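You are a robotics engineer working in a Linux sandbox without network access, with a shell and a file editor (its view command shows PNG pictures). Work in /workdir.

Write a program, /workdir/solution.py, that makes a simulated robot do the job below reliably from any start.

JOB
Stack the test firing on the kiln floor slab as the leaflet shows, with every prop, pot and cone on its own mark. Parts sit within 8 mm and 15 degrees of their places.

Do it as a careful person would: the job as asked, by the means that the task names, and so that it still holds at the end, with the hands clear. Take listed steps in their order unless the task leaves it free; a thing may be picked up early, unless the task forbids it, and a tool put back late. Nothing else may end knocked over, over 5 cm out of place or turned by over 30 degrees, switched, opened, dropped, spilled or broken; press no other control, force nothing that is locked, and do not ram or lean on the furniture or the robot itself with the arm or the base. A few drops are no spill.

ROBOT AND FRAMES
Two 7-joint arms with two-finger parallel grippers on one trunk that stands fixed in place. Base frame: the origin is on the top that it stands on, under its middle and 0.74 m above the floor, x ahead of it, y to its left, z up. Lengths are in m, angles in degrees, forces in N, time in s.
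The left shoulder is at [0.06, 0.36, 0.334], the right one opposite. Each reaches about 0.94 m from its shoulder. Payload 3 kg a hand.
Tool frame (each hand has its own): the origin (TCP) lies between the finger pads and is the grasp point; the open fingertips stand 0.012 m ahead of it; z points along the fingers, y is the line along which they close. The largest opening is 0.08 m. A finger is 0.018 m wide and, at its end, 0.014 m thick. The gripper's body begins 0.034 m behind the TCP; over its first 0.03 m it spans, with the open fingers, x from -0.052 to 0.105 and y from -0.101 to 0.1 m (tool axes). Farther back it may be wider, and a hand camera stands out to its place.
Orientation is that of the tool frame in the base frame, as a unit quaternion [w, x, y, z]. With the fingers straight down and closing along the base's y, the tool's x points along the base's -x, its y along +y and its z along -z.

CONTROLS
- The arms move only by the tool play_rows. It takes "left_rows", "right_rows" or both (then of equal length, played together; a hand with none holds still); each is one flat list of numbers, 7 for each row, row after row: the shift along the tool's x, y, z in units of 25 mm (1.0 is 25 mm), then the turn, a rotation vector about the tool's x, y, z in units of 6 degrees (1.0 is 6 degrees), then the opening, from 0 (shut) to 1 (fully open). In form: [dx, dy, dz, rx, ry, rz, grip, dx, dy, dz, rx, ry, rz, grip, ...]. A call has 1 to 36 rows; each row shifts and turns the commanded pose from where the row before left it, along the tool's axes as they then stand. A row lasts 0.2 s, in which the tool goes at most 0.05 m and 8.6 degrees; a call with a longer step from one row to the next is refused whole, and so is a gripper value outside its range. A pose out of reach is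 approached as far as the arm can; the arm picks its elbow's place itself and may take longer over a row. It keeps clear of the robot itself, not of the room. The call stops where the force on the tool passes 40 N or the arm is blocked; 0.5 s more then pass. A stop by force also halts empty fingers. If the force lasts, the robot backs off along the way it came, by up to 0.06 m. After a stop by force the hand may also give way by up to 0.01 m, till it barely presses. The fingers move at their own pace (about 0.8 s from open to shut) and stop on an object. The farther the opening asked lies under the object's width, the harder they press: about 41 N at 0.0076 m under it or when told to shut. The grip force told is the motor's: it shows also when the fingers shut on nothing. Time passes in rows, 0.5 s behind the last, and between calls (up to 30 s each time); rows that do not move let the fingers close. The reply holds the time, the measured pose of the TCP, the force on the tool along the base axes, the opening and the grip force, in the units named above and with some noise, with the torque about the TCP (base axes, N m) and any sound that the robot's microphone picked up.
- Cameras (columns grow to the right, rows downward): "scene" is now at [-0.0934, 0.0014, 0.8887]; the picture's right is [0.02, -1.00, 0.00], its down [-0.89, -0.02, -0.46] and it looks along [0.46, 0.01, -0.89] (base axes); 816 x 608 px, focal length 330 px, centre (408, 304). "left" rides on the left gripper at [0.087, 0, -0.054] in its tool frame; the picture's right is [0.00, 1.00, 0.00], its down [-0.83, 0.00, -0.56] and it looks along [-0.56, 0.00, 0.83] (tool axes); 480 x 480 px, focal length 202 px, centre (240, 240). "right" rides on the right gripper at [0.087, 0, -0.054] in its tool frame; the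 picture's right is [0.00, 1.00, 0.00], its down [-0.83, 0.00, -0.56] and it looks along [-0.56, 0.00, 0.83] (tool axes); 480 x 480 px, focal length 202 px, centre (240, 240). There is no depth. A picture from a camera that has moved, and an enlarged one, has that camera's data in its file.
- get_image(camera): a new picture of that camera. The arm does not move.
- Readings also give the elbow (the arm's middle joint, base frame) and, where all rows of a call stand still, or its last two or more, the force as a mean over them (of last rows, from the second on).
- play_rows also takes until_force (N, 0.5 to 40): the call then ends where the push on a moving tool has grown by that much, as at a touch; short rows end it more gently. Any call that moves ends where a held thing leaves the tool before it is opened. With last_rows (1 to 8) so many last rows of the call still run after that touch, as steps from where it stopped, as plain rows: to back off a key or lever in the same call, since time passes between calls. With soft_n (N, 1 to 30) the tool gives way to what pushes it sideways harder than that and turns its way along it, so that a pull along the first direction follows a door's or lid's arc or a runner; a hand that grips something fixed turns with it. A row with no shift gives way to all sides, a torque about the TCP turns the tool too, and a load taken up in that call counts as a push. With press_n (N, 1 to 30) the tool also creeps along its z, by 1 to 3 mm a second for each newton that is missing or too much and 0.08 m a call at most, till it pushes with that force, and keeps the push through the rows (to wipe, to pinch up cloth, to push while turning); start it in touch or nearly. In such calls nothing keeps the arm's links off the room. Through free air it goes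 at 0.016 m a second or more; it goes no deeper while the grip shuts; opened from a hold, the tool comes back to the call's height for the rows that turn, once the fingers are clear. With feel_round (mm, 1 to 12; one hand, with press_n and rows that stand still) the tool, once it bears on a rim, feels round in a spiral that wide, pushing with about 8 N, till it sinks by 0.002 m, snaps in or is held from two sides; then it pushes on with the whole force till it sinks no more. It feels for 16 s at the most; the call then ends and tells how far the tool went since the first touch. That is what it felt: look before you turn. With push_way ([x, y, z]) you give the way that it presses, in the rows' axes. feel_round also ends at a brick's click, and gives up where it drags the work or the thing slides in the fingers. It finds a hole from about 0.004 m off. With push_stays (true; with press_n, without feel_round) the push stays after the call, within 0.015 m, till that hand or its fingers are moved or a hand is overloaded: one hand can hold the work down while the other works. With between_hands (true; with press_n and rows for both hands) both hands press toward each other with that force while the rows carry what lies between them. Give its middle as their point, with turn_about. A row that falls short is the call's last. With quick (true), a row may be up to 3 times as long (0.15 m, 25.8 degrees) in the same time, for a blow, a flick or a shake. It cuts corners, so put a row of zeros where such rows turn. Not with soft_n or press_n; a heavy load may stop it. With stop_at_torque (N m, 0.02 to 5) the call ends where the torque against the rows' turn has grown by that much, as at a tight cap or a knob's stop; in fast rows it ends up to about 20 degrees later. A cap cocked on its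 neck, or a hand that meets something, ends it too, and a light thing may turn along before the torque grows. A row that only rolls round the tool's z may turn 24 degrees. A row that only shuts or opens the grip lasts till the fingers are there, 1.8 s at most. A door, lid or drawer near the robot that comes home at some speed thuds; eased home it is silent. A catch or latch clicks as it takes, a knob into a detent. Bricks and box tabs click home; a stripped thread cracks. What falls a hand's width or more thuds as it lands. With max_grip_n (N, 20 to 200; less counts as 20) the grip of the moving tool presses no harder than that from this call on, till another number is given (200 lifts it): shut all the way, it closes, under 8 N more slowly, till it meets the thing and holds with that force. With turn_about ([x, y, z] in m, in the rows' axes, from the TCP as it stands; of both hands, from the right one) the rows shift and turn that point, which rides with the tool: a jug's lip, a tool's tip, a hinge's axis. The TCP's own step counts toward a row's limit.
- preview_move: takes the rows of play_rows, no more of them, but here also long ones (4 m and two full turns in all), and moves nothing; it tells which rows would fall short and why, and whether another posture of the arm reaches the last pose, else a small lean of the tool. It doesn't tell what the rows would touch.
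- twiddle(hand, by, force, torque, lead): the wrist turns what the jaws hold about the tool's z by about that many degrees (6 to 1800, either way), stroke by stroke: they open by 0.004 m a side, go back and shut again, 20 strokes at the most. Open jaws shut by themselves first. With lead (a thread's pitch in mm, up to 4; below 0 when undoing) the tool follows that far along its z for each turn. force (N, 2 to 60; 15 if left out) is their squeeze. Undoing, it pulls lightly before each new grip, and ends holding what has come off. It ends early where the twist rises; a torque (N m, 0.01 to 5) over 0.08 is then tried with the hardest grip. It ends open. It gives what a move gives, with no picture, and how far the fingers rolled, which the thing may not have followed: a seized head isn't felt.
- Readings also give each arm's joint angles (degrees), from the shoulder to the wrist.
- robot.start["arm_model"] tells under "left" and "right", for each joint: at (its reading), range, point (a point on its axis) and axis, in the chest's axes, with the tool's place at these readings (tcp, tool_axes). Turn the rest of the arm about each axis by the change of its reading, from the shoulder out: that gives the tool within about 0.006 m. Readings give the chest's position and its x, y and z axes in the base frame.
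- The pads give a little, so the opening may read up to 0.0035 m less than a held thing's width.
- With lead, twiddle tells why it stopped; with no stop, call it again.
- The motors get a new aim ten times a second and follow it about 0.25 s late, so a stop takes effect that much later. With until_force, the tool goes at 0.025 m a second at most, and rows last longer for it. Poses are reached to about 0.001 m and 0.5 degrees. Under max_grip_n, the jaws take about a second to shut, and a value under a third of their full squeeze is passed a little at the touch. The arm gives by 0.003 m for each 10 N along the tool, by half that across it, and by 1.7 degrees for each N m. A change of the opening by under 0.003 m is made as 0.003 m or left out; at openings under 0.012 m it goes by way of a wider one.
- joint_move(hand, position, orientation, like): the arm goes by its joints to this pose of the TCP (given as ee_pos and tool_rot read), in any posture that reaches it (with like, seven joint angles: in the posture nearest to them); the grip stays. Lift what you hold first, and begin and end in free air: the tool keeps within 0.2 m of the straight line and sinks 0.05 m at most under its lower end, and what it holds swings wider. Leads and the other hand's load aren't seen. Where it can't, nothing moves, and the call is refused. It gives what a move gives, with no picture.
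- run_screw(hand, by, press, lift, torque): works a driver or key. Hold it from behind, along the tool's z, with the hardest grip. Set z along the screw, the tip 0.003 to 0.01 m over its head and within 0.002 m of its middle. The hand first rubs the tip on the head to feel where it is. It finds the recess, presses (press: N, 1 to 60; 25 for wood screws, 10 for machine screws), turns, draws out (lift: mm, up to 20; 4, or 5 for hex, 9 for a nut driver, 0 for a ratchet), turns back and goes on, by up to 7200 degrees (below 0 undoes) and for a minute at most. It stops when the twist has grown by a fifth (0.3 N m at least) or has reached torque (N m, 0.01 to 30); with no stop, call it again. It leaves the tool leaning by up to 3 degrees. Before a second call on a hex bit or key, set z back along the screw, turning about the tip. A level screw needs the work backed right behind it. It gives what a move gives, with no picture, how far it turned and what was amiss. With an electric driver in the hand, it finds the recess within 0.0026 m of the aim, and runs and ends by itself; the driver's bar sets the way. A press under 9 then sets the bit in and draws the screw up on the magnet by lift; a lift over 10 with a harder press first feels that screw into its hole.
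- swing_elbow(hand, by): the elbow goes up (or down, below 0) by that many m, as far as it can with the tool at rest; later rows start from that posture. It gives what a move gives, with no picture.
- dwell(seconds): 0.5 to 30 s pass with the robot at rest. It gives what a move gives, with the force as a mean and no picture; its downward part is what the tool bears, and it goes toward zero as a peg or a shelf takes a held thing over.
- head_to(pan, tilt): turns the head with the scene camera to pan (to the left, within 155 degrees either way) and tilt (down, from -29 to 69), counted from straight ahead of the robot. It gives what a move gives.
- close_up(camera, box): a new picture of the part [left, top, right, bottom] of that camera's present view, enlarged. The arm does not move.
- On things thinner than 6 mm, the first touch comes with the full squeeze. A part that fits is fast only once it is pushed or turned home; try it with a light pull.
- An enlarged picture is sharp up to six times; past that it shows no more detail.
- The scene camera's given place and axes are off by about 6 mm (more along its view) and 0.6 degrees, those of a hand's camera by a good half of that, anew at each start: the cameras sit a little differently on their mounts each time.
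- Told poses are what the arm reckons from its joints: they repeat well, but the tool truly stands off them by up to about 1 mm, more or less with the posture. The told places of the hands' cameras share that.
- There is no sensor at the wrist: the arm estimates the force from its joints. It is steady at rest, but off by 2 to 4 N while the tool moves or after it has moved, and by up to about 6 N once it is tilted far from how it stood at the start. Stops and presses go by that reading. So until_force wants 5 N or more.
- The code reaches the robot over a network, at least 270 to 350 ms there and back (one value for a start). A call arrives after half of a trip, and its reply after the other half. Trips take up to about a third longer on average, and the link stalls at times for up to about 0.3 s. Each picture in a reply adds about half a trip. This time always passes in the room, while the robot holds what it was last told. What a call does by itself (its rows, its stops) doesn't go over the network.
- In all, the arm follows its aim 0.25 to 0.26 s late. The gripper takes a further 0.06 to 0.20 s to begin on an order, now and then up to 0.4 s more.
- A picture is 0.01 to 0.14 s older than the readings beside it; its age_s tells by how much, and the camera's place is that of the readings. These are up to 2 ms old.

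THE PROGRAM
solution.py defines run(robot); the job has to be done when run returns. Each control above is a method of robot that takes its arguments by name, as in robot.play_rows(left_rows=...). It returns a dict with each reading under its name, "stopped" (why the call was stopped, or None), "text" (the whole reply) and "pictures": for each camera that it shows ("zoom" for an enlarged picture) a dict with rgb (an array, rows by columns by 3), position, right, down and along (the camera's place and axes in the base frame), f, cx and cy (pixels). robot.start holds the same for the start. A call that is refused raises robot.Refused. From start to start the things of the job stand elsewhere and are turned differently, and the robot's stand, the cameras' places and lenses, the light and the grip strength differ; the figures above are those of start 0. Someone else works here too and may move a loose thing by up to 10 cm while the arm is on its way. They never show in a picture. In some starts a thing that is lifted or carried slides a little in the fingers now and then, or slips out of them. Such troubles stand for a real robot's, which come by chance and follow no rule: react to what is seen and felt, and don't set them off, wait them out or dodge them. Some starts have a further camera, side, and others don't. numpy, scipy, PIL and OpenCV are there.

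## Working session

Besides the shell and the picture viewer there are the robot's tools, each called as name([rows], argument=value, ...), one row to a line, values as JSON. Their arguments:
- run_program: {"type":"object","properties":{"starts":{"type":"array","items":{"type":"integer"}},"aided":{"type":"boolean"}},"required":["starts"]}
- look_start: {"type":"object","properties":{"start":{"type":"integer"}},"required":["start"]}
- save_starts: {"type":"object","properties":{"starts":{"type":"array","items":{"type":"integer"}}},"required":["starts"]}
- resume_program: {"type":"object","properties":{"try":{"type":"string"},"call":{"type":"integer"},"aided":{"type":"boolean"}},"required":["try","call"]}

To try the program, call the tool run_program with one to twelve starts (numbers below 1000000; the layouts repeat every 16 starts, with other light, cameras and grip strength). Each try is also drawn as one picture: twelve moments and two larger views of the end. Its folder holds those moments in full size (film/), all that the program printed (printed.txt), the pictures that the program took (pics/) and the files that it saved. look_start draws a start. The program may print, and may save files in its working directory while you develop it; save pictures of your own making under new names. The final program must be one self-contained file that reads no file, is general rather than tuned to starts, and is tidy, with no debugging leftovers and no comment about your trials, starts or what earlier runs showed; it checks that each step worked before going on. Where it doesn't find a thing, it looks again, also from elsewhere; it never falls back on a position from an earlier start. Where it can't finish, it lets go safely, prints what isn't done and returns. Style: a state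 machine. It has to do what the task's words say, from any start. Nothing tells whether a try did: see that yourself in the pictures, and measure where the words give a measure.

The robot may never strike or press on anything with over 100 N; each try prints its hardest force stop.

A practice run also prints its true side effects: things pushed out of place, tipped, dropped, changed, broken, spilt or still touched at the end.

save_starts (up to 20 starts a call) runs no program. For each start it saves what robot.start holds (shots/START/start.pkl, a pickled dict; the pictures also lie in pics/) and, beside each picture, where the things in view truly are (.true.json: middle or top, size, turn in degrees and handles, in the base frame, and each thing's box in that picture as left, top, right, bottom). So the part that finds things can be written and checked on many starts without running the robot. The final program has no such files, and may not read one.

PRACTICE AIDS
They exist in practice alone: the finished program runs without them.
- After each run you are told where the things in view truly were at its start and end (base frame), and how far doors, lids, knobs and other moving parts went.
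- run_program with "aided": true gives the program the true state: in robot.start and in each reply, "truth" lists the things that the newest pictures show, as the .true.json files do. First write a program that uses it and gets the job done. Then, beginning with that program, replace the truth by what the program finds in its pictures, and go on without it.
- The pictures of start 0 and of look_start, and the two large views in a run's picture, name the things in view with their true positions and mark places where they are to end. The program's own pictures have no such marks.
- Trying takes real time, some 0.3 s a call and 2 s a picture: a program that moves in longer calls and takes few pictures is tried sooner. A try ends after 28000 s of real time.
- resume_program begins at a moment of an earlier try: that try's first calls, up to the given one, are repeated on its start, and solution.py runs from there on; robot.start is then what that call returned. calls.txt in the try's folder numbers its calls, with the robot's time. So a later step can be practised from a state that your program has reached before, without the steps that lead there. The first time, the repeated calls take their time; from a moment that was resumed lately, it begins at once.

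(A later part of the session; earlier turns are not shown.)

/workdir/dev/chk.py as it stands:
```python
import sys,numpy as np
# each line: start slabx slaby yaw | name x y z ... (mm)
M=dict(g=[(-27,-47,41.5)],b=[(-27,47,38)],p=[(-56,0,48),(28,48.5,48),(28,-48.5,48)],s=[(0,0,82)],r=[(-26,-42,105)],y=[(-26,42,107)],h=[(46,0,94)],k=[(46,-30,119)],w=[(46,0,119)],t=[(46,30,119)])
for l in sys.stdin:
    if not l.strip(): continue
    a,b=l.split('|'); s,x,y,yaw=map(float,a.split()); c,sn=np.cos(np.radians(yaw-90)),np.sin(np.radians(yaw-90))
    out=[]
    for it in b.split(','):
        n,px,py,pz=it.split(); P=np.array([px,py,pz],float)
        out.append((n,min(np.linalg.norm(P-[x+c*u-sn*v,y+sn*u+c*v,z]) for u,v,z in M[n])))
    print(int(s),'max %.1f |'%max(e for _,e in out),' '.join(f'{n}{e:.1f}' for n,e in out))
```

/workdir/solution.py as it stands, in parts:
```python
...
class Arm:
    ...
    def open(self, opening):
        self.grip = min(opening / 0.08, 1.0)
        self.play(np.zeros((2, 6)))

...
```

run_program(starts=[6400,6419,6436,6453,6470,6487,6505])

```text
start 6400: the program ran to its end; ended at 541 s after 336 calls; force stops 0; side effects: none; picture: runs/026_start6400/film.png
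truly, at the start (base frame, m): kiln floor slab middle [0.362, 0.088, 0.009], turned 47.0 degrees; kiln prop middle [0.419, -0.195, 0.03], turned -84.0 degrees; kiln prop middle [0.343, -0.194, 0.039], turned -57.0 degrees; kiln prop middle [0.486, -0.135, 0.03], turned 128.0 degrees; round kiln shelf middle [0.186, -0.1, 0.033], turned 42.0 degrees; green bud vase middle [0.718, 0.126, 0.024], turned -117.0 degrees; blue test beaker middle [0.477, -0.044, 0.02], turned -62.0 degrees; red thumb pot middle [0.665, 0.331, 0.019], turned -37.0 degrees; yellow brush jar middle [0.57, -0.024, 0.021], turned -94.0 degrees; cone holder middle [0.534, 0.337, 0.017], turned 126.0 degrees; pink firing cone middle [0.616, 0.13, 0.037], turned 46.0 degrees; white firing cone middle [0.654, 0.169, 0.037], turned 46.0 degrees; teal firing cone middle [0.578, 0.09, 0.037], turned 46.0 degrees; test ware board middle [0.543, 0.199, 0.005], turned 46.0 degrees; yellow painting shirt middle [0.559, 0.544, 0.033], its own corners (two of the hem, then the upper outer ends) [[0.625, 0.491, 0.002], [0.566, 0.531, 0.001], [0.597, 0.645, 0.001], [0.549, 0.449, 0.001]], the middle of its top edge [0.516, 0.624, 0.002], 21% lying open; firing leaflet middle [0.196, 0.225, 0.133], turned 45.0 degrees
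truly, at the end (base frame, m): kiln floor slab middle [0.362, 0.088, 0.009], turned 47.0 degrees; kiln prop middle [0.35, 0.033, 0.048], turned -57.0 degrees; kiln prop middle [0.321, 0.126, 0.048], turned -113.0 degrees; round kiln shelf middle [0.363, 0.088, 0.082], turned 48.0 degrees; green bud vase middle [0.31, 0.072, 0.042], turned -162.0 degrees; blue test beaker middle [0.374, 0.142, 0.038], turned -63.0 degrees; red thumb pot middle [0.316, 0.076, 0.105], turned -21.0 degrees; yellow brush jar middle [0.372, 0.137, 0.107], turned -170.0 degrees; cone holder middle [0.397, 0.058, 0.094], turned 48.0 degrees; pink firing cone middle [0.377, 0.036, 0.119], turned 31.0 degrees; white firing cone middle [0.397, 0.058, 0.119], turned -149.0 degrees; teal firing cone middle [0.416, 0.08, 0.119], turned 31.0 degrees; yellow painting shirt middle [0.559, 0.544, 0.033], its own corners (two of the hem, then the upper outer ends) [[0.625, 0.491, 0.002], [0.566, 0.531, 0.001], [0.597, 0.645, 0.001], [0.549, 0.449, 0.001]], the middle of its top edge [0.516, 0.624, 0.002], 21% lying open
The test firing is stacked.

start 6419: the program ran to its end; ended at 602 s after 352 calls; force stops 0; side effects: none; picture: runs/026_start6419/film.png
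truly, at the start (base frame, m): kiln floor slab middle [0.45, 0.023, 0.009], turned 88.0 degrees; kiln prop middle [0.612, -0.359, 0.03], turned -161.0 degrees; kiln prop middle [0.689, -0.156, 0.03], turned -64.0 degrees; kiln prop middle [0.635, -0.203, 0.039], turned 127.0 degrees; round kiln shelf middle [0.47, -0.231, 0.033], turned 91.0 degrees; green bud vase middle [0.647, 0.068, 0.024], turned 33.0 degrees; blue test beaker middle [0.612, -0.03, 0.02], turned -133.0 degrees; red thumb pot middle [0.469, 0.408, 0.019], turned 52.0 degrees; yellow brush jar middle [0.666, 0.352, 0.021], turned 29.0 degrees; cone holder middle [0.357, 0.276, 0.017], turned -73.0 degrees; pink firing cone middle [0.588, 0.243, 0.037], turned 90.0 degrees; white firing cone middle [0.587, 0.298, 0.037], turned 90.0 degrees; teal firing cone middle [0.588, 0.188, 0.037], turned 90.0 degrees; test ware board middle [0.488, 0.242, 0.005], turned 90.0 degrees; kiln furniture board middle [0.512, -0.23, 0.015], turned 91.0 degrees; firing leaflet middle [0.225, -0.001, 0.133], turned 91.0 degrees
truly, at the end (base frame, m): kiln floor slab middle [0.45, 0.023, 0.009], turned 88.0 degrees; kiln prop middle [0.476, -0.026, 0.048], turned 124.0 degrees; kiln prop middle [0.48, 0.071, 0.048], turned 26.0 degrees; kiln prop middle [0.394, 0.025, 0.048], turned -173.0 degrees; round kiln shelf middle [0.451, 0.023, 0.082], turned 88.0 degrees; green bud vase middle [0.421, -0.022, 0.042], turned -72.0 degrees; blue test beaker middle [0.425, 0.071, 0.038], turned 136.0 degrees; red thumb pot middle [0.424, -0.017, 0.105], turned -79.0 degrees; yellow brush jar middle [0.427, 0.067, 0.107], turned -1.0 degrees; cone holder middle [0.496, 0.021, 0.094], turned 88.0 degrees; pink firing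 cone middle [0.496, -0.009, 0.119], turned 36.0 degrees; white firing cone middle [0.496, 0.021, 0.119], turned 46.0 degrees; teal firing cone middle [0.497, 0.051, 0.119], turned 75.0 degrees
The test firing is stacked.

start 6436: the program ran to its end; ended at 688 s after 408 calls; force stops 0; side effects: none; picture: runs/026_start6436/film.png
truly, at the start (base frame, m): kiln floor slab middle [0.455, -0.015, 0.009], turned 81.0 degrees; kiln prop middle [0.678, -0.223, 0.03], turned -99.0 degrees; kiln prop middle [0.632, -0.12, 0.03], turned -37.0 degrees; kiln prop middle [0.689, -0.16, 0.03], turned 85.0 degrees; round kiln shelf middle [0.465, -0.252, 0.033], turned 90.0 degrees; green bud vase middle [0.586, 0.401, 0.016], turned 7.0 degrees; blue test beaker middle [0.645, -0.061, 0.02], turned -74.0 degrees; red thumb pot middle [0.344, 0.303, 0.016], turned 84.0 degrees; yellow brush jar middle [0.443, 0.233, 0.03], turned -72.0 degrees; cone holder middle [0.616, 0.06, 0.008], turned -150.0 degrees; pink firing cone middle [0.625, 0.251, 0.037], turned 94.0 degrees; white firing cone middle [0.621, 0.306, 0.037], turned 94.0 degrees; teal firing cone middle [0.63, 0.196, 0.037], turned 94.0 degrees; kiln furniture board middle [0.507, -0.252, 0.015], turned 90.0 degrees; test ware board middle [0.526, 0.244, 0.005], turned 94.0 degrees; firing leaflet middle [0.235, -0.001, 0.133], turned 91.0 degrees
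truly, at the end (base frame, m): kiln floor slab middle [0.455, -0.015, 0.009], turned 81.0 degrees; kiln prop middle [0.476, -0.066, 0.048], turned -70.0 degrees; kiln prop middle [0.402, -0.005, 0.048], turned 9.0 degrees; kiln prop middle [0.49, 0.029, 0.048], turned 85.0 degrees; round kiln shelf middle [0.456, -0.014, 0.082], turned 82.0 degrees; green bud vase middle [0.422, -0.056, 0.042], turned -6.0 degrees; blue test beaker middle [0.435, 0.036, 0.038], turned 0.0 degrees; red thumb pot middle [0.425, -0.052, 0.105], turned 83.0 degrees; yellow brush jar middle [0.437, 0.032, 0.107], turned -147.0 degrees; cone holder middle [0.501, -0.021, 0.094], turned 82.0 degrees; pink firing cone middle [0.497, -0.051, 0.119], turned 64.0 degrees; white firing cone middle [0.501, -0.021, 0.119], turned 124.0 degrees; teal firing cone middle [0.506, 0.009, 0.119], turned -41.0 degrees
The test firing is stacked.

start 6453: the program ran to its end; ended at 712 s after 412 calls; force stops 0; side effects: none; picture: runs/026_start6453/film.png
truly, at the start (base frame, m): kiln floor slab middle [0.468, 0.002, 0.009], turned 79.0 degrees; kiln prop middle [0.671, -0.255, 0.03], turned 170.0 degrees; kiln prop middle [0.631, 0.078, 0.03], turned -90.0 degrees; kiln prop middle [0.653, -0.025, 0.03], turned -84.0 degrees; round kiln shelf middle [0.45, -0.249, 0.033], turned 92.0 degrees; green bud vase middle [0.435, 0.152, 0.033], turned -65.0 degrees; blue test beaker middle [0.657, -0.086, 0.02], turned 91.0 degrees; red thumb pot middle [0.343, 0.356, 0.019], turned -58.0 degrees; yellow brush jar middle [0.694, 0.134, 0.015], turned 89.0 degrees; cone holder middle [0.537, 0.181, 0.017], turned -99.0 degrees; pink firing cone middle [0.611, 0.234, 0.037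], turned 89.0 degrees; white firing cone middle [0.612, 0.289, 0.037], turned 89.0 degrees; teal firing cone middle [0.609, 0.179, 0.037], turned 89.0 degrees; kiln furniture board middle [0.492, -0.248, 0.015], turned 92.0 degrees; test ware board middle [0.511, 0.237, 0.005], turned 89.0 degrees; firing leaflet middle [0.237, -0.019, 0.133], turned 90.0 degrees
truly, at the end (base frame, m): kiln floor slab middle [0.468, 0.002, 0.009], turned 79.0 degrees; kiln prop middle [0.486, -0.051, 0.048], turned 114.0 degrees; kiln prop middle [0.414, 0.012, 0.048], turned 30.0 degrees; kiln prop middle [0.505, 0.044, 0.048], turned 6.0 degrees; round kiln shelf middle [0.469, 0.002, 0.082], turned 79.0 degrees; green bud vase middle [0.433, -0.04, 0.042], turned -80.0 degrees; blue test beaker middle [0.45, 0.053, 0.038], turned -12.0 degrees; red thumb pot middle [0.435, -0.034, 0.105], turned 167.0 degrees; yellow brush jar middle [0.452, 0.049, 0.107], turned -158.0 degrees; cone holder middle [0.514, -0.006, 0.094], turned 79.0 degrees; pink firing cone middle [0.507, -0.036, 0.119], turned 59.0 degrees; white firing cone middle [0.514, -0.006, 0.119], turned 58.0 degrees; teal firing cone middle [0.52, 0.024, 0.119], turned -64.0 degrees
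Setback: stopped in row 6 (right hand): the held thing left the tool; the commanded pose is now the measured one
The test firing is stacked.

start 6470: the program ran to its end; ended at 598 s after 345 calls; force stops 0; side effects: none; picture: runs/026_start6470/film.png
truly, at the start (base frame, m): kiln floor slab middle [0.47, -0.026, 0.009], turned 84.0 degrees; kiln prop middle [0.621, -0.372, 0.013], turned -176.0 degrees; kiln prop middle [0.614, -0.44, 0.03], turned -122.0 degrees; kiln prop middle [0.614, -0.09, 0.03], turned 6.0 degrees; round kiln shelf middle [0.452, -0.239, 0.033], turned 91.0 degrees; green bud vase middle [0.382, 0.237, 0.033], turned 13.0 degrees; blue test beaker middle [0.621, 0.003, 0.02], turned 30.0 degrees; red thumb pot middle [0.456, 0.402, 0.019], turned -123.0 degrees; yellow brush jar middle [0.628, 0.063, 0.021], turned -40.0 degrees; cone holder middle [0.552, 0.234, 0.017], turned 92.0 degrees; pink firing cone middle [0.612, 0.236, 0.037], turned 92.0 degrees; white firing cone middle [0.609, 0.291, 0.037], turned 92.0 degrees; teal firing cone middle [0.614, 0.181, 0.037], turned 92.0 degrees; kiln furniture board middle [0.494, -0.239, 0.015], turned 91.0 degrees; test ware board middle [0.512, 0.232, 0.005], turned 92.0 degrees
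truly, at the end (base frame, m): kiln floor slab middle [0.47, -0.026, 0.009], turned 84.0 degrees; kiln prop middle [0.503, 0.019, 0.048], turned -14.0 degrees; kiln prop middle [0.493, -0.078, 0.048], turned 134.0 degrees; kiln prop middle [0.415, -0.021, 0.048], turned -10.0 degrees; round kiln shelf middle [0.471, -0.026, 0.082], turned 84.0 degrees; green bud vase middle [0.438, -0.07, 0.042], turned 163.0 degrees; blue test beaker middle [0.448, 0.023, 0.038], turned -76.0 degrees; red thumb pot middle [0.441, -0.065, 0.105], turned 103.0 degrees; yellow brush jar middle [0.45, 0.018, 0.107], turned 5.0 degrees; cone holder middle [0.517, -0.031, 0.094], turned 84.0 degrees; pink firing cone middle [0.514, -0.061, 0.119], turned 48.0 degrees; white firing cone middle [0.517, -0.031, 0.119], turned 47.0 degrees; teal firing cone middle [0.52, -0.001, 0.119], turned 93.0 degrees
The test firing is stacked.

start 6487: the program ran to its end; ended at 721 s after 410 calls; force stops 0; side effects: none; picture: runs/026_start6487/film.png
truly, at the start (base frame, m): kiln floor slab middle [0.45, 0.008, 0.009], turned 96.0 degrees; kiln prop middle [0.564, -0.216, 0.039], turned -71.0 degrees; kiln prop middle [0.613, -0.415, 0.03], turned -36.0 degrees; kiln prop middle [0.671, -0.272, 0.03], turned -55.0 degrees; round kiln shelf middle [0.45, -0.23, 0.033], turned 92.0 degrees; green bud vase middle [0.675, 0.286, 0.024], turned 95.0 degrees; blue test beaker middle [0.413, 0.405, 0.02], turned -132.0 degrees; red thumb pot middle [0.671, 0.178, 0.016], turned -92.0 degrees; yellow brush jar middle [0.308, 0.302, 0.015], turned -75.0 degrees; cone holder middle [0.454, 0.281, 0.017], turned -152.0 degrees; pink firing cone middle [0.59, 0.243,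 0.037], turned 90.0 degrees; white firing cone middle [0.59, 0.298, 0.037], turned 90.0 degrees; teal firing cone middle [0.59, 0.188, 0.037], turned 90.0 degrees; test ware board middle [0.49, 0.243, 0.005], turned 90.0 degrees; yellow painting shirt middle [0.261, 0.48, 0.033], its own corners (two of the hem, then the upper outer ends) [[0.345, 0.49, 0.002], [0.275, 0.476, 0.001], [0.216, 0.578, 0.001], [0.321, 0.406, 0.001]], the middle of its top edge [0.174, 0.506, 0.002], 21% lying open; kiln furniture board middle [0.492, -0.228, 0.015], turned 92.0 degrees
truly, at the end (base frame, m): kiln floor slab middle [0.45, 0.008, 0.009], turned 96.0 degrees; kiln prop middle [0.394, 0.002, 0.048], turned 154.0 degrees; kiln prop middle [0.482, -0.037, 0.048], turned -36.0 degrees; round kiln shelf middle [0.45, 0.009, 0.082], turned 96.0 degrees; green bud vase middle [0.428, -0.041, 0.042], turned 140.0 degrees; blue test beaker middle [0.417, 0.052, 0.038], turned -134.0 degrees; red thumb pot middle [0.427, -0.035, 0.105], turned 178.0 degrees; yellow brush jar middle [0.419, 0.048, 0.107], turned 80.0 degrees; cone holder middle [0.495, 0.013, 0.094], turned 95.0 degrees; pink firing cone middle [0.498, -0.017, 0.119], turned 54.0 degrees; white firing cone middle [0.495, 0.013, 0.119], turned 56.0 degrees; teal firing cone middle [0.492, 0.043, 0.119], turned 165.0 degrees
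The test firing is stacked.

start 6505: the program ran to its end; ended at 676 s after 401 calls; force stops 0; side effects: none; picture: runs/026_start6505/film.png
truly, at the start (base frame, m): kiln floor slab middle [0.455, 0.025, 0.009], turned 98.0 degrees; kiln prop middle [0.595, -0.381, 0.03], turned -49.0 degrees; kiln prop middle [0.669, -0.413, 0.03], turned 22.0 degrees; kiln prop middle [0.612, -0.229, 0.039], turned -83.0 degrees; round kiln shelf middle [0.458, -0.24, 0.033], turned 90.0 degrees; green bud vase middle [0.591, 0.401, 0.016], turned 2.0 degrees; blue test beaker middle [0.463, 0.257, 0.029], turned -149.0 degrees; red thumb pot middle [0.609, -0.008, 0.019], turned 125.0 degrees; yellow brush jar middle [0.699, 0.193, 0.015], turned 82.0 degrees; cone holder middle [0.661, 0.304, 0.014], turned 104.0 degrees; pink firing cone middle [0.616, 0.249, 0.037], turned 91.0 degrees; white firing cone middle [0.615, 0.304, 0.037], turned 91.0 degrees; teal firing cone middle [0.616, 0.194, 0.037], turned 91.0 degrees; test ware board middle [0.516, 0.248, 0.005], turned 91.0 degrees; kiln furniture board middle [0.5, -0.24, 0.015], turned 90.0 degrees; firing leaflet middle [0.229, 0.028, 0.133], turned 88.0 degrees
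truly, at the end (base frame, m): kiln floor slab middle [0.455, 0.025, 0.009], turned 98.0 degrees; kiln prop middle [0.489, -0.02, 0.048], turned 7.0 degrees; kiln prop middle [0.399, 0.016, 0.048], turned -113.0 degrees; round kiln shelf middle [0.456, 0.026, 0.082], turned 98.0 degrees; green bud vase middle [0.435, -0.026, 0.042], turned -72.0 degrees; blue test beaker middle [0.422, 0.066, 0.038], turned -134.0 degrees; red thumb pot middle [0.435, -0.019, 0.105], turned 126.0 degrees; yellow brush jar middle [0.424, 0.064, 0.107], turned 119.0 degrees; cone holder middle [0.5, 0.031, 0.094], turned 98.0 degrees; pink firing cone middle [0.505, 0.001, 0.119], turned 59.0 degrees; white firing cone middle [0.5, 0.031, 0.119], turned -27.0 degrees; teal firing cone middle [0.496, 0.061, 0.119], turned 151.0 degrees
The test firing is stacked.
```

```bash
cd /workdir && md5sum solution.py && python3 dev/chk.py <<EOF
6400 362 88 47 | p 350 33 48, p 321 126 48, s 363 88 82, g 310 72 42, b 374 142 38, r 316 76 105, y 372 137 107, h 397 58 94, k 377 36 119, w 397 58 119, t 416 80 119
6419 450 23 88 | p 476 -26 48, p 480 71 48, p 394 25 48, s 451 23 82, g 421 -22 42, b 425 71 38, r 424 -17 105, y 427 67 107, h 496 21 94, k 496 -9 119, w 496 21 119, t 497 51 119
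6436 455 -15 81 | p 476 -66 48, p 402 -5 48, p 490 29 48, s 456 -14 82, g 422 -56 42, b 435 36 38, r 425 -52 105, y 437 32 107, h 501 -21 94, k 497 -51 119, w 501 -21 119, t 506 9 119
6453 468 2 79 | p 486 -51 48, p 414 12 48, p 505 44 48, s 469 2 82, g 433 -40 42, b 450 53 38, r 435 -34 105, y 452 49 107, h 514 -6 94, k 507 -36 119, w 514 -6 119, t 520 24 119
6470 470 -26 84 | p 503 19 48, p 493 -78 48, p 415 -21 48, s 471 -26 82, g 438 -70 42, b 448 23 38, r 441 -65 105, y 450 18 107, h 517 -31 94, k 514 -61 119, w 517 -31 119, t 520 -1 119
6487 450 8 96 | p 394 2 48, p 482 -37 48, s 450 9 82, g 428 -41 42, b 417 52 38, r 427 -35 105, y 419 48 107, h 495 13 94, k 498 -17 119, w 495 13 119, t 492 43 119
6505 455 25 98 | p 489 -20 48, p 399 16 48, s 456 26 82, g 435 -26 42, b 422 66 38, r 435 -19 105, y 424 64 107, h 500 31 94, k 505 1 119, w 500 31 119, t 496 61 119
EOF
cat > dev/ends.py <<EOF
import sys,glob
from PIL import Image
rs=sys.argv[1:]
o=Image.new('RGB',(400*len(rs),800))
for k,r in enumerate(rs):
    fs=sorted(glob.glob(f'runs/{r}/pics/*_zoom.png'),key=lambda f:int(f.split('/')[-1].split('_')[0]))[-2:]
    for i,f in enumerate(fs): o.paste(Image.open(f).convert('RGB').resize((400,400)),(400*k,400*i))
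o.save('dev/ends.jpg',quality=85)
EOF
python3 dev/ends.py 026_start6400 026_start6487 026_start6505; grep -n "left the tool" -B3 -A2 runs/026_start6453/calls.txt | cut -c1-200
```

```text
e97a0420bf32c8cabc3a6b54800e6e9a  solution.py
6400 max 2.2 | p0.7 p0.2 s1.0 g0.5 b1.3 r1.9 y0.7 h1.9 k2.2 w1.9 t1.4
6419 max 1.9 | p0.5 p0.6 p0.1 s1.0 g1.2 b0.4 r1.8 y1.9 h0.4 k1.2 w0.4 t0.4
6436 max 2.6 | p1.6 p2.6 p0.5 s1.4 g1.7 b0.8 r2.3 y1.8 h1.3 k1.5 w1.3 t1.8
6453 max 1.7 | p0.2 p1.2 p0.4 s1.0 g1.2 b0.5 r0.6 y1.7 h1.1 k0.5 w1.1 t1.7
6470 max 1.5 | p0.3 p0.9 p1.1 s1.0 g0.6 b0.6 r1.2 y1.5 h1.3 k1.4 w1.3 t1.1
6487 max 2.1 | p0.3 p1.0 s1.0 g0.8 b1.2 r2.1 y1.2 h0.8 k0.9 w0.8 t0.7
6505 max 1.8 | p1.0 p1.3 s1.4 g0.9 b1.8 r1.2 y1.2 h0.7 k0.7 w0.7 t0.4
```

View /workdir/dev/ends.jpg

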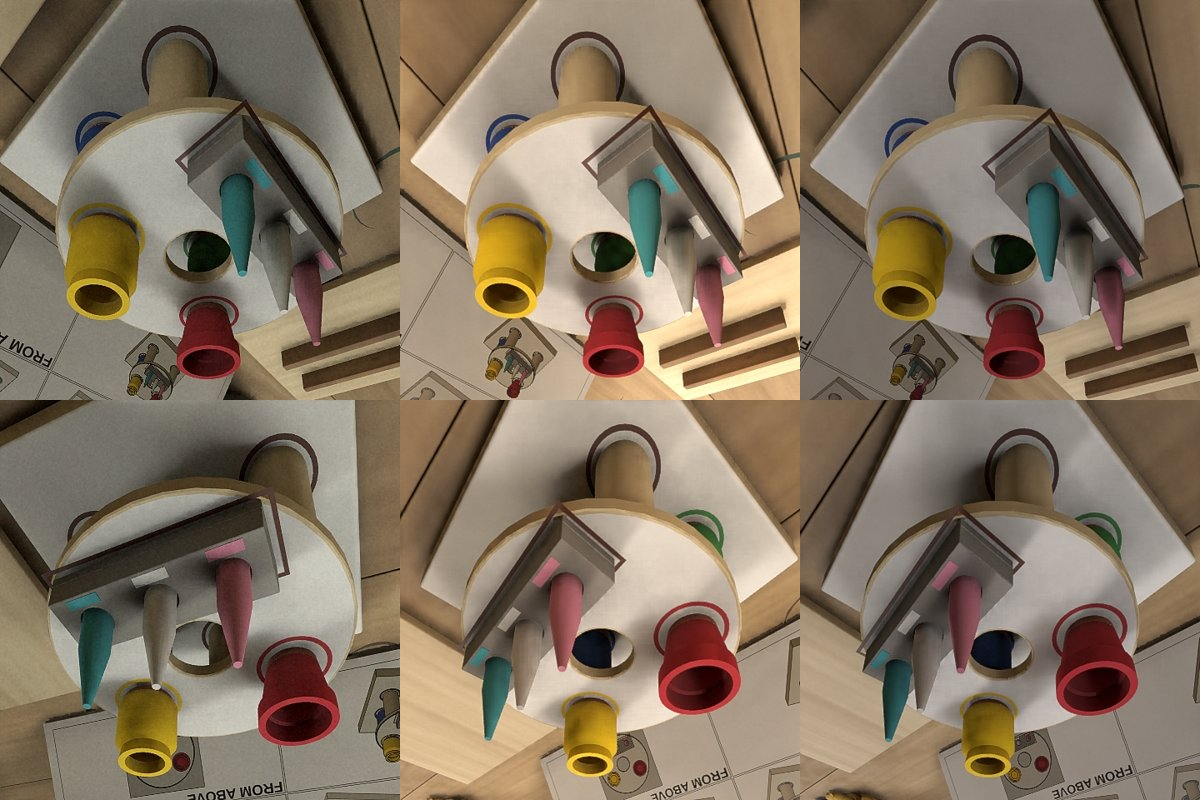

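run_program(starts=[7201,7218,7240,7258,7275,7292,7309])

```text
start 7201: the program ran to its end; ended at 584 s after 356 calls; force stops 0; side effects: none; picture: runs/027_start7201/film.png
truly, at the start (base frame, m): kiln floor slab middle [0.46, 0.008, 0.009], turned 81.0 degrees; kiln prop middle [0.626, -0.379, 0.03], turned 9.0 degrees; kiln prop middle [0.623, 0.041, 0.03], turned 109.0 degrees; kiln prop middle [0.67, -0.263, 0.03], turned 146.0 degrees; round kiln shelf middle [0.458, -0.24, 0.033], turned 90.0 degrees; green bud vase middle [0.277, 0.316, 0.024], turned -67.0 degrees; blue test beaker middle [0.669, 0.24, 0.02], turned 113.0 degrees; red thumb pot middle [0.64, 0.104, 0.019], turned -177.0 degrees; yellow brush jar middle [0.435, 0.32, 0.03], turned -70.0 degrees; cone holder middle [0.639, -0.057, 0.008], turned 160.0 degrees; pink firing cone middle [0.6, 0.24, 0.037], turned 90.0 degrees; white firing cone middle [0.6, 0.295, 0.037], turned 90.0 degrees; teal firing cone middle [0.6, 0.185, 0.037], turned 90.0 degrees; test ware board middle [0.5, 0.24, 0.005], turned 90.0 degrees; kiln furniture board middle [0.5, -0.24, 0.015], turned 90.0 degrees; firing leaflet middle [0.229, -0.003, 0.133], turned 93.0 degrees
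truly, at the end (base frame, m): kiln floor slab middle [0.46, 0.008, 0.009], turned 81.0 degrees; kiln prop middle [0.479, -0.045, 0.048], turned 38.0 degrees; kiln prop middle [0.404, 0.016, 0.048], turned -41.0 degrees; kiln prop middle [0.495, 0.051, 0.048], turned 146.0 degrees; round kiln shelf middle [0.461, 0.008, 0.082], turned 81.0 degrees; green bud vase middle [0.426, -0.035, 0.042], turned -6.0 degrees; blue test beaker middle [0.441, 0.058, 0.038], turned -7.0 degrees; red thumb pot middle [0.429, -0.03, 0.105], turned -177.0 degrees; yellow brush jar middle [0.441, 0.053, 0.107], turned -145.0 degrees; cone holder middle [0.507, 0.0, 0.094], turned 81.0 degrees; pink firing cone middle [0.503, -0.03, 0.119], turned 60.0 degrees; white firing cone middle [0.508, 0.001, 0.119], turned 44.0 degrees; teal firing cone middle [0.512, 0.03, 0.119], turned 0.0 degrees
The test firing is stacked.

start 7218: the program ran to its end; ended at 578 s after 351 calls; force stops 0; side effects: none; picture: runs/027_start7218/film.png
truly, at the start (base frame, m): kiln floor slab middle [0.452, 0.016, 0.009], turned 87.0 degrees; kiln prop middle [0.677, -0.121, 0.03], turned -143.0 degrees; kiln prop middle [0.633, -0.018, 0.03], turned 106.0 degrees; kiln prop middle [0.671, -0.227, 0.03], turned -127.0 degrees; round kiln shelf middle [0.456, -0.239, 0.033], turned 91.0 degrees; green bud vase middle [0.561, 0.374, 0.024], turned 137.0 degrees; blue test beaker middle [0.573, 0.291, 0.029], turned -167.0 degrees; red thumb pot middle [0.396, 0.253, 0.028], turned -61.0 degrees; yellow brush jar middle [0.41, 0.431, 0.021], turned -84.0 degrees; cone holder middle [0.582, 0.211, 0.017], turned -90.0 degrees; pink firing cone middle [0.617, 0.233, 0.037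], turned 91.0 degrees; white firing cone middle [0.616, 0.288, 0.037], turned 91.0 degrees; teal firing cone middle [0.618, 0.178, 0.037], turned 91.0 degrees; kiln furniture board middle [0.498, -0.238, 0.015], turned 91.0 degrees; test ware board middle [0.517, 0.231, 0.005], turned 91.0 degrees; firing leaflet middle [0.227, 0.006, 0.133], turned 89.0 degrees
truly, at the end (base frame, m): kiln floor slab middle [0.452, 0.016, 0.009], turned 87.0 degrees; kiln prop middle [0.481, 0.063, 0.048], turned -143.0 degrees; kiln prop middle [0.395, 0.019, 0.048], turned -45.0 degrees; kiln prop middle [0.477, -0.033, 0.048], turned -112.0 degrees; round kiln shelf middle [0.453, 0.017, 0.082], turned 87.0 degrees; green bud vase middle [0.423, -0.029, 0.042], turned 85.0 degrees; blue test beaker middle [0.427, 0.064, 0.038], turned -77.0 degrees; red thumb pot middle [0.425, -0.024, 0.105], turned 29.0 degrees; yellow brush jar middle [0.429, 0.06, 0.107], turned -101.0 degrees; cone holder middle [0.499, 0.016, 0.094], turned 86.0 degrees; pink firing cone middle [0.497, -0.014, 0.119], turned 91.0 degrees; white firing cone middle [0.499, 0.016, 0.119], turned 117.0 degrees; teal firing cone middle [0.501, 0.046, 0.119], turned -14.0 degrees
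The test firing is stacked.

start 7240: the program ran to its end; ended at 546 s after 335 calls; force stops 0; side effects: none; picture: runs/027_start7240/film.png
truly, at the start (base frame, m): kiln floor slab middle [0.471, 0.001, 0.009], turned 94.0 degrees; kiln prop middle [0.609, -0.237, 0.039], turned -176.0 degrees; kiln prop middle [0.573, -0.404, 0.03], turned 31.0 degrees; kiln prop middle [0.678, -0.108, 0.03], turned 56.0 degrees; round kiln shelf middle [0.458, -0.229, 0.033], turned 86.0 degrees; green bud vase middle [0.441, 0.277, 0.033], turned -139.0 degrees; blue test beaker middle [0.651, -0.004, 0.02], turned -61.0 degrees; red thumb pot middle [0.396, 0.181, 0.028], turned -72.0 degrees; yellow brush jar middle [0.625, 0.096, 0.021], turned 149.0 degrees; cone holder middle [0.521, 0.185, 0.017], turned -12.0 degrees; pink firing cone middle [0.592, 0.257, 0.037], turned 89.0 degrees; white firing cone middle [0.593, 0.312, 0.037], turned 89.0 degrees; teal firing cone middle [0.591, 0.202, 0.037], turned 89.0 degrees; test ware board middle [0.492, 0.259, 0.005], turned 89.0 degrees; kiln furniture board middle [0.5, -0.231, 0.015], turned 86.0 degrees
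truly, at the end (base frame, m): kiln floor slab middle [0.471, 0.001, 0.009], turned 94.0 degrees; kiln prop middle [0.501, -0.046, 0.048], turned -43.0 degrees; kiln prop middle [0.414, -0.003, 0.048], turned -154.0 degrees; round kiln shelf middle [0.472, 0.003, 0.082], turned 94.0 degrees; green bud vase middle [0.448, -0.047, 0.042], turned 11.0 degrees; blue test beaker middle [0.44, 0.047, 0.038], turned 29.0 degrees; red thumb pot middle [0.448, -0.041, 0.105], turned 18.0 degrees; yellow brush jar middle [0.443, 0.043, 0.107], turned 105.0 degrees; cone holder middle [0.519, 0.006, 0.094], turned 94.0 degrees; pink firing cone middle [0.521, -0.024, 0.119], turned 88.0 degrees; white firing cone middle [0.519, 0.006, 0.119], turned 28.0 degrees; teal firing cone middle [0.517, 0.036, 0.119], turned 164.0 degrees
The test firing is stacked.

start 7258: the program ran to its end; ended at 715 s after 433 calls; force stops 0; side effects: none; picture: runs/027_start7258/film.png
truly, at the start (base frame, m): kiln floor slab middle [0.422, 0.08, 0.009], turned 96.0 degrees; kiln prop middle [0.575, -0.348, 0.03], turned -153.0 degrees; kiln prop middle [0.624, -0.141, 0.03], turned -127.0 degrees; kiln prop middle [0.622, -0.24, 0.03], turned -15.0 degrees; round kiln shelf middle [0.403, -0.199, 0.033], turned 88.0 degrees; green bud vase middle [0.499, 0.309, 0.033], turned 122.0 degrees; blue test beaker middle [0.472, 0.246, 0.029], turned 165.0 degrees; red thumb pot middle [0.626, 0.352, 0.019], turned 29.0 degrees; yellow brush jar middle [0.23, 0.35, 0.021], turned -123.0 degrees; cone holder middle [0.582, 0.045, 0.008], turned -32.0 degrees; pink firing cone middle [0.55, 0.29, 0.037], turned 90.0 degrees; white firing cone middle [0.55, 0.345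, 0.037], turned 90.0 degrees; teal firing cone middle [0.55, 0.235, 0.037], turned 90.0 degrees; test ware board middle [0.45, 0.29, 0.005], turned 90.0 degrees; kiln furniture board middle [0.445, -0.2, 0.015], turned 88.0 degrees; yellow painting shirt middle [0.211, 0.53, 0.033], its own corners (two of the hem, then the upper outer ends) [[0.295, 0.54, 0.002], [0.225, 0.526, 0.001], [0.166, 0.628, 0.001], [0.271, 0.456, 0.001]], the middle of its top edge [0.124, 0.556, 0.002], 21% lying open
truly, at the end (base frame, m): kiln floor slab middle [0.422, 0.08, 0.009], turned 96.0 degrees; kiln prop middle [0.454, 0.033, 0.048], turned -107.0 degrees; kiln prop middle [0.367, 0.073, 0.048], turned -142.0 degrees; kiln prop middle [0.445, 0.129, 0.048], turned -15.0 degrees; round kiln shelf middle [0.423, 0.08, 0.082], turned 95.0 degrees; green bud vase middle [0.401, 0.03, 0.042], turned -132.0 degrees; blue test beaker middle [0.39, 0.124, 0.038], turned 104.0 degrees; red thumb pot middle [0.401, 0.036, 0.105], turned 120.0 degrees; yellow brush jar middle [0.394, 0.119, 0.107], turned -132.0 degrees; cone holder middle [0.468, 0.084, 0.094], turned 95.0 degrees; pink firing cone middle [0.47, 0.055, 0.119], turned 45.0 degrees; white firing cone middle [0.467, 0.084, 0.119], turned 151.0 degrees; teal firing cone middle [0.465, 0.114, 0.119], turned -28.0 degrees
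Setback: stopped in row 6 (left hand): the held thing left the tool; the commanded pose is now the measured one
The test firing is stacked.

start 7275: the program ran to its end; ended at 549 s after 333 calls; force stops 0; side effects: none; picture: runs/027_start7275/film.png
truly, at the start (base frame, m): kiln floor slab middle [0.449, 0.116, 0.009], turned 88.0 degrees; kiln prop middle [0.674, -0.14, 0.03], turned -153.0 degrees; kiln prop middle [0.648, -0.012, 0.03], turned -38.0 degrees; kiln prop middle [0.611, -0.284, 0.03], turned 100.0 degrees; round kiln shelf middle [0.458, -0.14, 0.033], turned 90.0 degrees; green bud vase middle [0.384, 0.364, 0.033], turned 56.0 degrees; blue test beaker middle [0.662, 0.248, 0.02], turned 152.0 degrees; red thumb pot middle [0.66, 0.399, 0.019], turned -72.0 degrees; yellow brush jar middle [0.321, 0.434, 0.021], turned -29.0 degrees; cone holder middle [0.651, 0.101, 0.008], turned -64.0 degrees; pink firing cone middle [0.612, 0.376, 0.037], turned 98.0 degrees; white firing cone middle [0.604, 0.431, 0.037], turned 98.0 degrees; teal firing cone middle [0.619, 0.322, 0.037], turned 98.0 degrees; kiln furniture board middle [0.5, -0.14, 0.015], turned 90.0 degrees; test ware board middle [0.513, 0.362, 0.005], turned 98.0 degrees
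truly, at the end (base frame, m): kiln floor slab middle [0.449, 0.116, 0.009], turned 88.0 degrees; kiln prop middle [0.394, 0.118, 0.048], turned 6.0 degrees; kiln prop middle [0.476, 0.067, 0.048], turned 146.0 degrees; round kiln shelf middle [0.451, 0.116, 0.082], turned 88.0 degrees; green bud vase middle [0.421, 0.07, 0.042], turned -4.0 degrees; blue test beaker middle [0.424, 0.165, 0.038], turned 153.0 degrees; red thumb pot middle [0.423, 0.076, 0.105], turned -27.0 degrees; yellow brush jar middle [0.426, 0.159, 0.107], turned -164.0 degrees; cone holder middle [0.496, 0.115, 0.094], turned 89.0 degrees; pink firing cone middle [0.496, 0.084, 0.119], turned -7.0 degrees; white firing cone middle [0.496, 0.115, 0.119], turned 143.0 degrees; teal firing cone middle [0.497, 0.144, 0.119], turned -37.0 degrees; test ware board middle [0.513, 0.362, 0.005], turned 98.0 degrees
The test firing is stacked.

start 7292: the program ran to its end; ended at 542 s after 334 calls; force stops 0; side effects: none; picture: runs/027_start7292/film.png
truly, at the start (base frame, m): kiln floor slab middle [0.454, 0.024, 0.009], turned 84.0 degrees; kiln prop middle [0.694, 0.079, 0.03], turned -170.0 degrees; kiln prop middle [0.592, -0.435, 0.03], turned 157.0 degrees; kiln prop middle [0.437, -0.42, 0.03], turned -75.0 degrees; round kiln shelf middle [0.478, -0.226, 0.033], turned 99.0 degrees; green bud vase middle [0.526, 0.187, 0.033], turned 129.0 degrees; blue test beaker middle [0.437, 0.381, 0.02], turned -163.0 degrees; red thumb pot middle [0.597, 0.468, 0.019], turned -160.0 degrees; yellow brush jar middle [0.411, 0.435, 0.021], turned -94.0 degrees; cone holder middle [0.66, 0.178, 0.008], turned 94.0 degrees; pink firing cone middle [0.6, 0.24, 0.037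], turned 90.0 degrees; white firing cone middle [0.6, 0.295, 0.037], turned 90.0 degrees; teal firing cone middle [0.6, 0.185, 0.037], turned 90.0 degrees; kiln furniture board middle [0.519, -0.22, 0.015], turned 99.0 degrees; test ware board middle [0.5, 0.24, 0.005], turned 90.0 degrees; yellow painting shirt middle [0.261, 0.48, 0.033], its own corners (two of the hem, then the upper outer ends) [[0.345, 0.49, 0.002], [0.275, 0.476, 0.001], [0.216, 0.578, 0.001], [0.321, 0.406, 0.001]], the middle of its top edge [0.174, 0.506, 0.002], 21% lying open
truly, at the end (base frame, m): kiln floor slab middle [0.454, 0.024, 0.009], turned 84.0 degrees; kiln prop middle [0.4, 0.031, 0.048], turned -155.0 degrees; kiln prop middle [0.477, -0.027, 0.048], turned 172.0 degrees; kiln prop middle [0.488, 0.069, 0.048], turned -75.0 degrees; round kiln shelf middle [0.456, 0.024, 0.082], turned 84.0 degrees; green bud vase middle [0.423, -0.02, 0.042], turned 19.0 degrees; blue test beaker middle [0.433, 0.074, 0.038], turned -167.0 degrees; red thumb pot middle [0.425, -0.015, 0.105], turned -160.0 degrees; yellow brush jar middle [0.434, 0.069, 0.107], turned -169.0 degrees; cone holder middle [0.501, 0.016, 0.094], turned 83.0 degrees; pink firing cone middle [0.497, -0.014, 0.119], turned 90.0 degrees; white firing cone middle [0.501, 0.016, 0.119], turned 16.0 degrees; teal firing cone middle [0.504, 0.046, 0.119], turned 75.0 degrees
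The test firing is stacked.

start 7309: the program ran to its end; ended at 655 s after 381 calls; force stops 0; side effects: none; picture: runs/027_start7309/film.png
truly, at the start (base frame, m): kiln floor slab middle [0.467, -0.003, 0.009], turned 94.0 degrees; kiln prop middle [0.463, -0.386, 0.03], turned 34.0 degrees; kiln prop middle [0.664, 0.11, 0.03], turned -177.0 degrees; kiln prop middle [0.64, -0.2, 0.039], turned -150.0 degrees; round kiln shelf middle [0.474, -0.224, 0.033], turned 89.0 degrees; green bud vase middle [0.316, 0.269, 0.016], turned 84.0 degrees; blue test beaker middle [0.687, 0.201, 0.02], turned -51.0 degrees; red thumb pot middle [0.611, -0.081, 0.019], turned -110.0 degrees; yellow brush jar middle [0.514, 0.389, 0.021], turned 24.0 degrees; cone holder middle [0.449, 0.231, 0.017], turned -30.0 degrees; pink firing cone middle [0.6, 0.24, 0.037], turned 90.0 degrees; white firing cone middle [0.6, 0.295, 0.037], turned 90.0 degrees; teal firing cone middle [0.6, 0.185, 0.037], turned 90.0 degrees; test ware board middle [0.5, 0.24, 0.005], turned 90.0 degrees; kiln furniture board middle [0.516, -0.225, 0.015], turned 89.0 degrees; yellow painting shirt middle [0.261, 0.48, 0.033], its own corners (two of the hem, then the upper outer ends) [[0.345, 0.49, 0.002], [0.275, 0.476, 0.001], [0.216, 0.578, 0.001], [0.321, 0.406, 0.001]], the middle of its top edge [0.174, 0.506, 0.002], 21% lying open
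truly, at the end (base frame, m): kiln floor slab middle [0.467, -0.003, 0.009], turned 94.0 degrees; kiln prop middle [0.498, -0.049, 0.048], turned 34.0 degrees; kiln prop middle [0.412, -0.006, 0.048], turned 124.0 degrees; round kiln shelf middle [0.469, -0.002, 0.082], turned 94.0 degrees; green bud vase middle [0.443, -0.051, 0.042], turned -128.0 degrees; blue test beaker middle [0.438, 0.042, 0.038], turned -36.0 degrees; red thumb pot middle [0.445, -0.045, 0.105], turned -110.0 degrees; yellow brush jar middle [0.439, 0.038, 0.107], turned -81.0 degrees; cone holder middle [0.514, 0.001, 0.094], turned 94.0 degrees; pink firing cone middle [0.516, -0.029, 0.119], turned 105.0 degrees; white firing cone middle [0.514, 0.001, 0.119], turned 14.0 degrees; teal firing cone middle [0.512, 0.031, 0.119], turned 75.0 degrees
The test firing is stacked.
```

```bash
cd /workdir && python3 dev/chk.py <<EOF
7201 460 8 81 | p 479 -45 48, p 404 16 48, p 495 51 48, s 461 8 82, g 426 -35 42, b 441 58 38, r 429 -30 105, y 441 53 107, h 507 0 94, k 503 -30 119, w 508 1 119, t 512 30 119
7218 452 16 87 | p 481 63 48, p 395 19 48, p 477 -33 48, s 453 17 82, g 423 -29 42, b 427 64 38, r 425 -24 105, y 429 60 107, h 499 16 94, k 497 -14 119, w 499 16 119, t 501 46 119
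7240 471 1 94 | p 501 -46 48, p 414 -3 48, s 472 3 82, g 448 -47 42, b 440 47 38, r 448 -41 105, y 443 43 107, h 519 6 94, k 521 -24 119, w 519 6 119, t 517 36 119
7258 422 80 96 | p 454 33 48, p 367 73 48, p 445 129 48, s 423 80 82, g 401 30 42, b 390 124 38, r 401 36 105, y 394 119 107, h 468 84 94, k 470 55 119, w 467 84 119, t 465 114 119
7275 449 116 88 | p 394 118 48, p 476 67 48, s 451 116 82, g 421 70 42, b 424 165 38, r 423 76 105, y 426 159 107, h 496 115 94, k 496 84 119, w 496 115 119, t 497 144 119
7292 454 24 84 | p 400 31 48, p 477 -27 48, p 488 69 48, s 456 24 82, g 423 -20 42, b 433 74 38, r 425 -15 105, y 434 69 107, h 501 16 94, k 497 -14 119, w 501 16 119, t 504 46 119
7309 467 -3 94 | p 498 -49 48, p 412 -6 48, s 469 -2 82, g 443 -51 42, b 438 42 38, r 445 -45 105, y 439 38 107, h 514 1 94, k 516 -29 119, w 514 1 119, t 512 31 119
EOF
python3 dev/ends.py 027_start7240 027_start7275 027_start7309; head -3 runs/027_start7258/calls.txt | cut -c1-200; grep -n -i "stop" runs/027_start7258/calls.txt runs/026_start6453/calls.txt | cut -c1-220 | head; ls runs/027_start7258
```

```text
7201 max 2.6 | p1.3 p1.0 p0.6 s1.0 g0.9 b0.7 r1.4 y0.6 h1.8 k2.5 w2.6 t1.9
7218 max 2.9 | p1.5 p1.1 p1.0 s1.4 g0.8 b0.6 r1.3 y1.0 h2.6 k2.4 w2.6 t2.9
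7240 max 2.9 | p1.4 p1.1 s2.2 g1.1 b1.3 r1.7 y2.1 h2.8 k2.7 w2.8 t2.9
7258 max 2.2 | p1.9 p1.3 p2.2 s1.0 g1.1 b0.2 r0.7 y2.2 h0.8 k0.9 w1.1 t0.8
7275 max 2.1 | p1.0 p0.8 s2.0 g0.8 b1.1 r1.8 y1.5 h1.2 k2.1 w1.2 t1.1
7292 max 3.4 | p2.0 p0.3 p1.1 s2.0 g0.9 b1.0 r1.2 y1.6 h3.4 k3.4 w3.4 t3.2
7309 max 2.2 | p0.5 p1.3 s2.2 g1.0 b1.2 r2.0 y1.3 h1.4 k1.2 w1.4 t1.5
1 2.3 s play_rows
2 4.5 s play_rows
3 6.6 s joint_move
calls.txt
film
film.png
pics
printed.txt
solution.py
```

View /workdir/dev/ends.jpg

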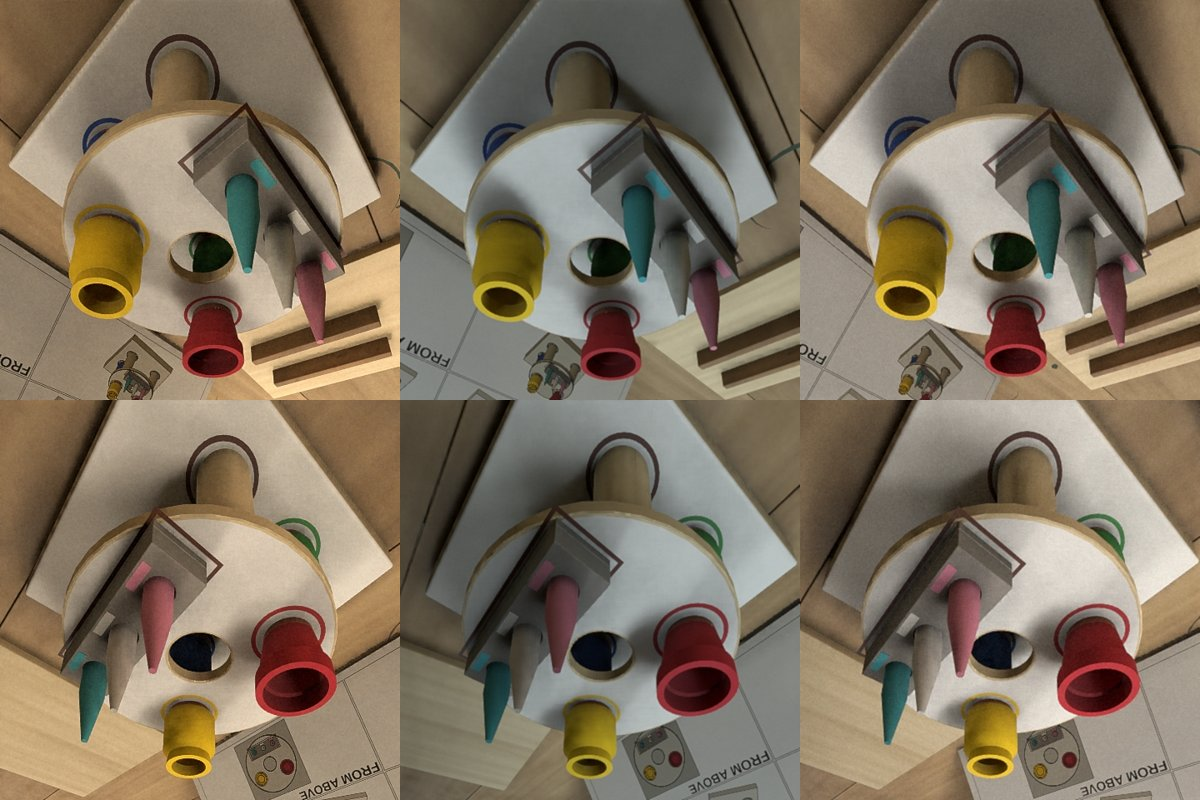

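```bash
cd /workdir && cat > dev/slips.py <<EOF
import sys,glob,re
from PIL import Image, ImageDraw
# a re-survey = four close_ups in a row after the calibration; show the pictures before and after it
rows=[]
for r in sys.argv[1:]:
    calls=[l.split() for l in open(f'runs/{r}/calls.txt')]
    fs=sorted(glob.glob(f'runs/{r}/pics/*_zoom.png'),key=lambda f:int(f.split('/')[-1].split('_')[0]))
    cu=[i for i,c in enumerate(calls) if c[3]=='close_up']
    quads=[k for k in range(len(cu)-15) if all(cu[k+4*q+3]-cu[k+4*q]==3 for q in range(4)) and k>20]
    print(r,len(fs),len(cu),[(k,calls[cu[k]][1]) for k in quads])
    for k in quads:
        rows.append([(fs[j],f'{r[-4:]} t={calls[cu[j]][1]}') for j in (k-4,k-3,k+16,k+17) if j<len(fs)])
S=280
o=Image.new('RGB',(4*S,S*max(len(rows),1)))
for y,row in enumerate(rows):
    for x,(f,t) in enumerate(row):
        m=Image.open(f).convert('RGB').resize((S,S)); ImageDraw.Draw(m).text((4,4),t,fill='red'); o.paste(m,(S*x,S*y))
o.save('dev/slips.jpg',quality=85)
EOF
python3 dev/slips.py 026_start6453 027_start7258
```

```text
026_start6453 161 161 [(58, '274.0')]
027_start7258 169 169 [(135, '593.4')]
```

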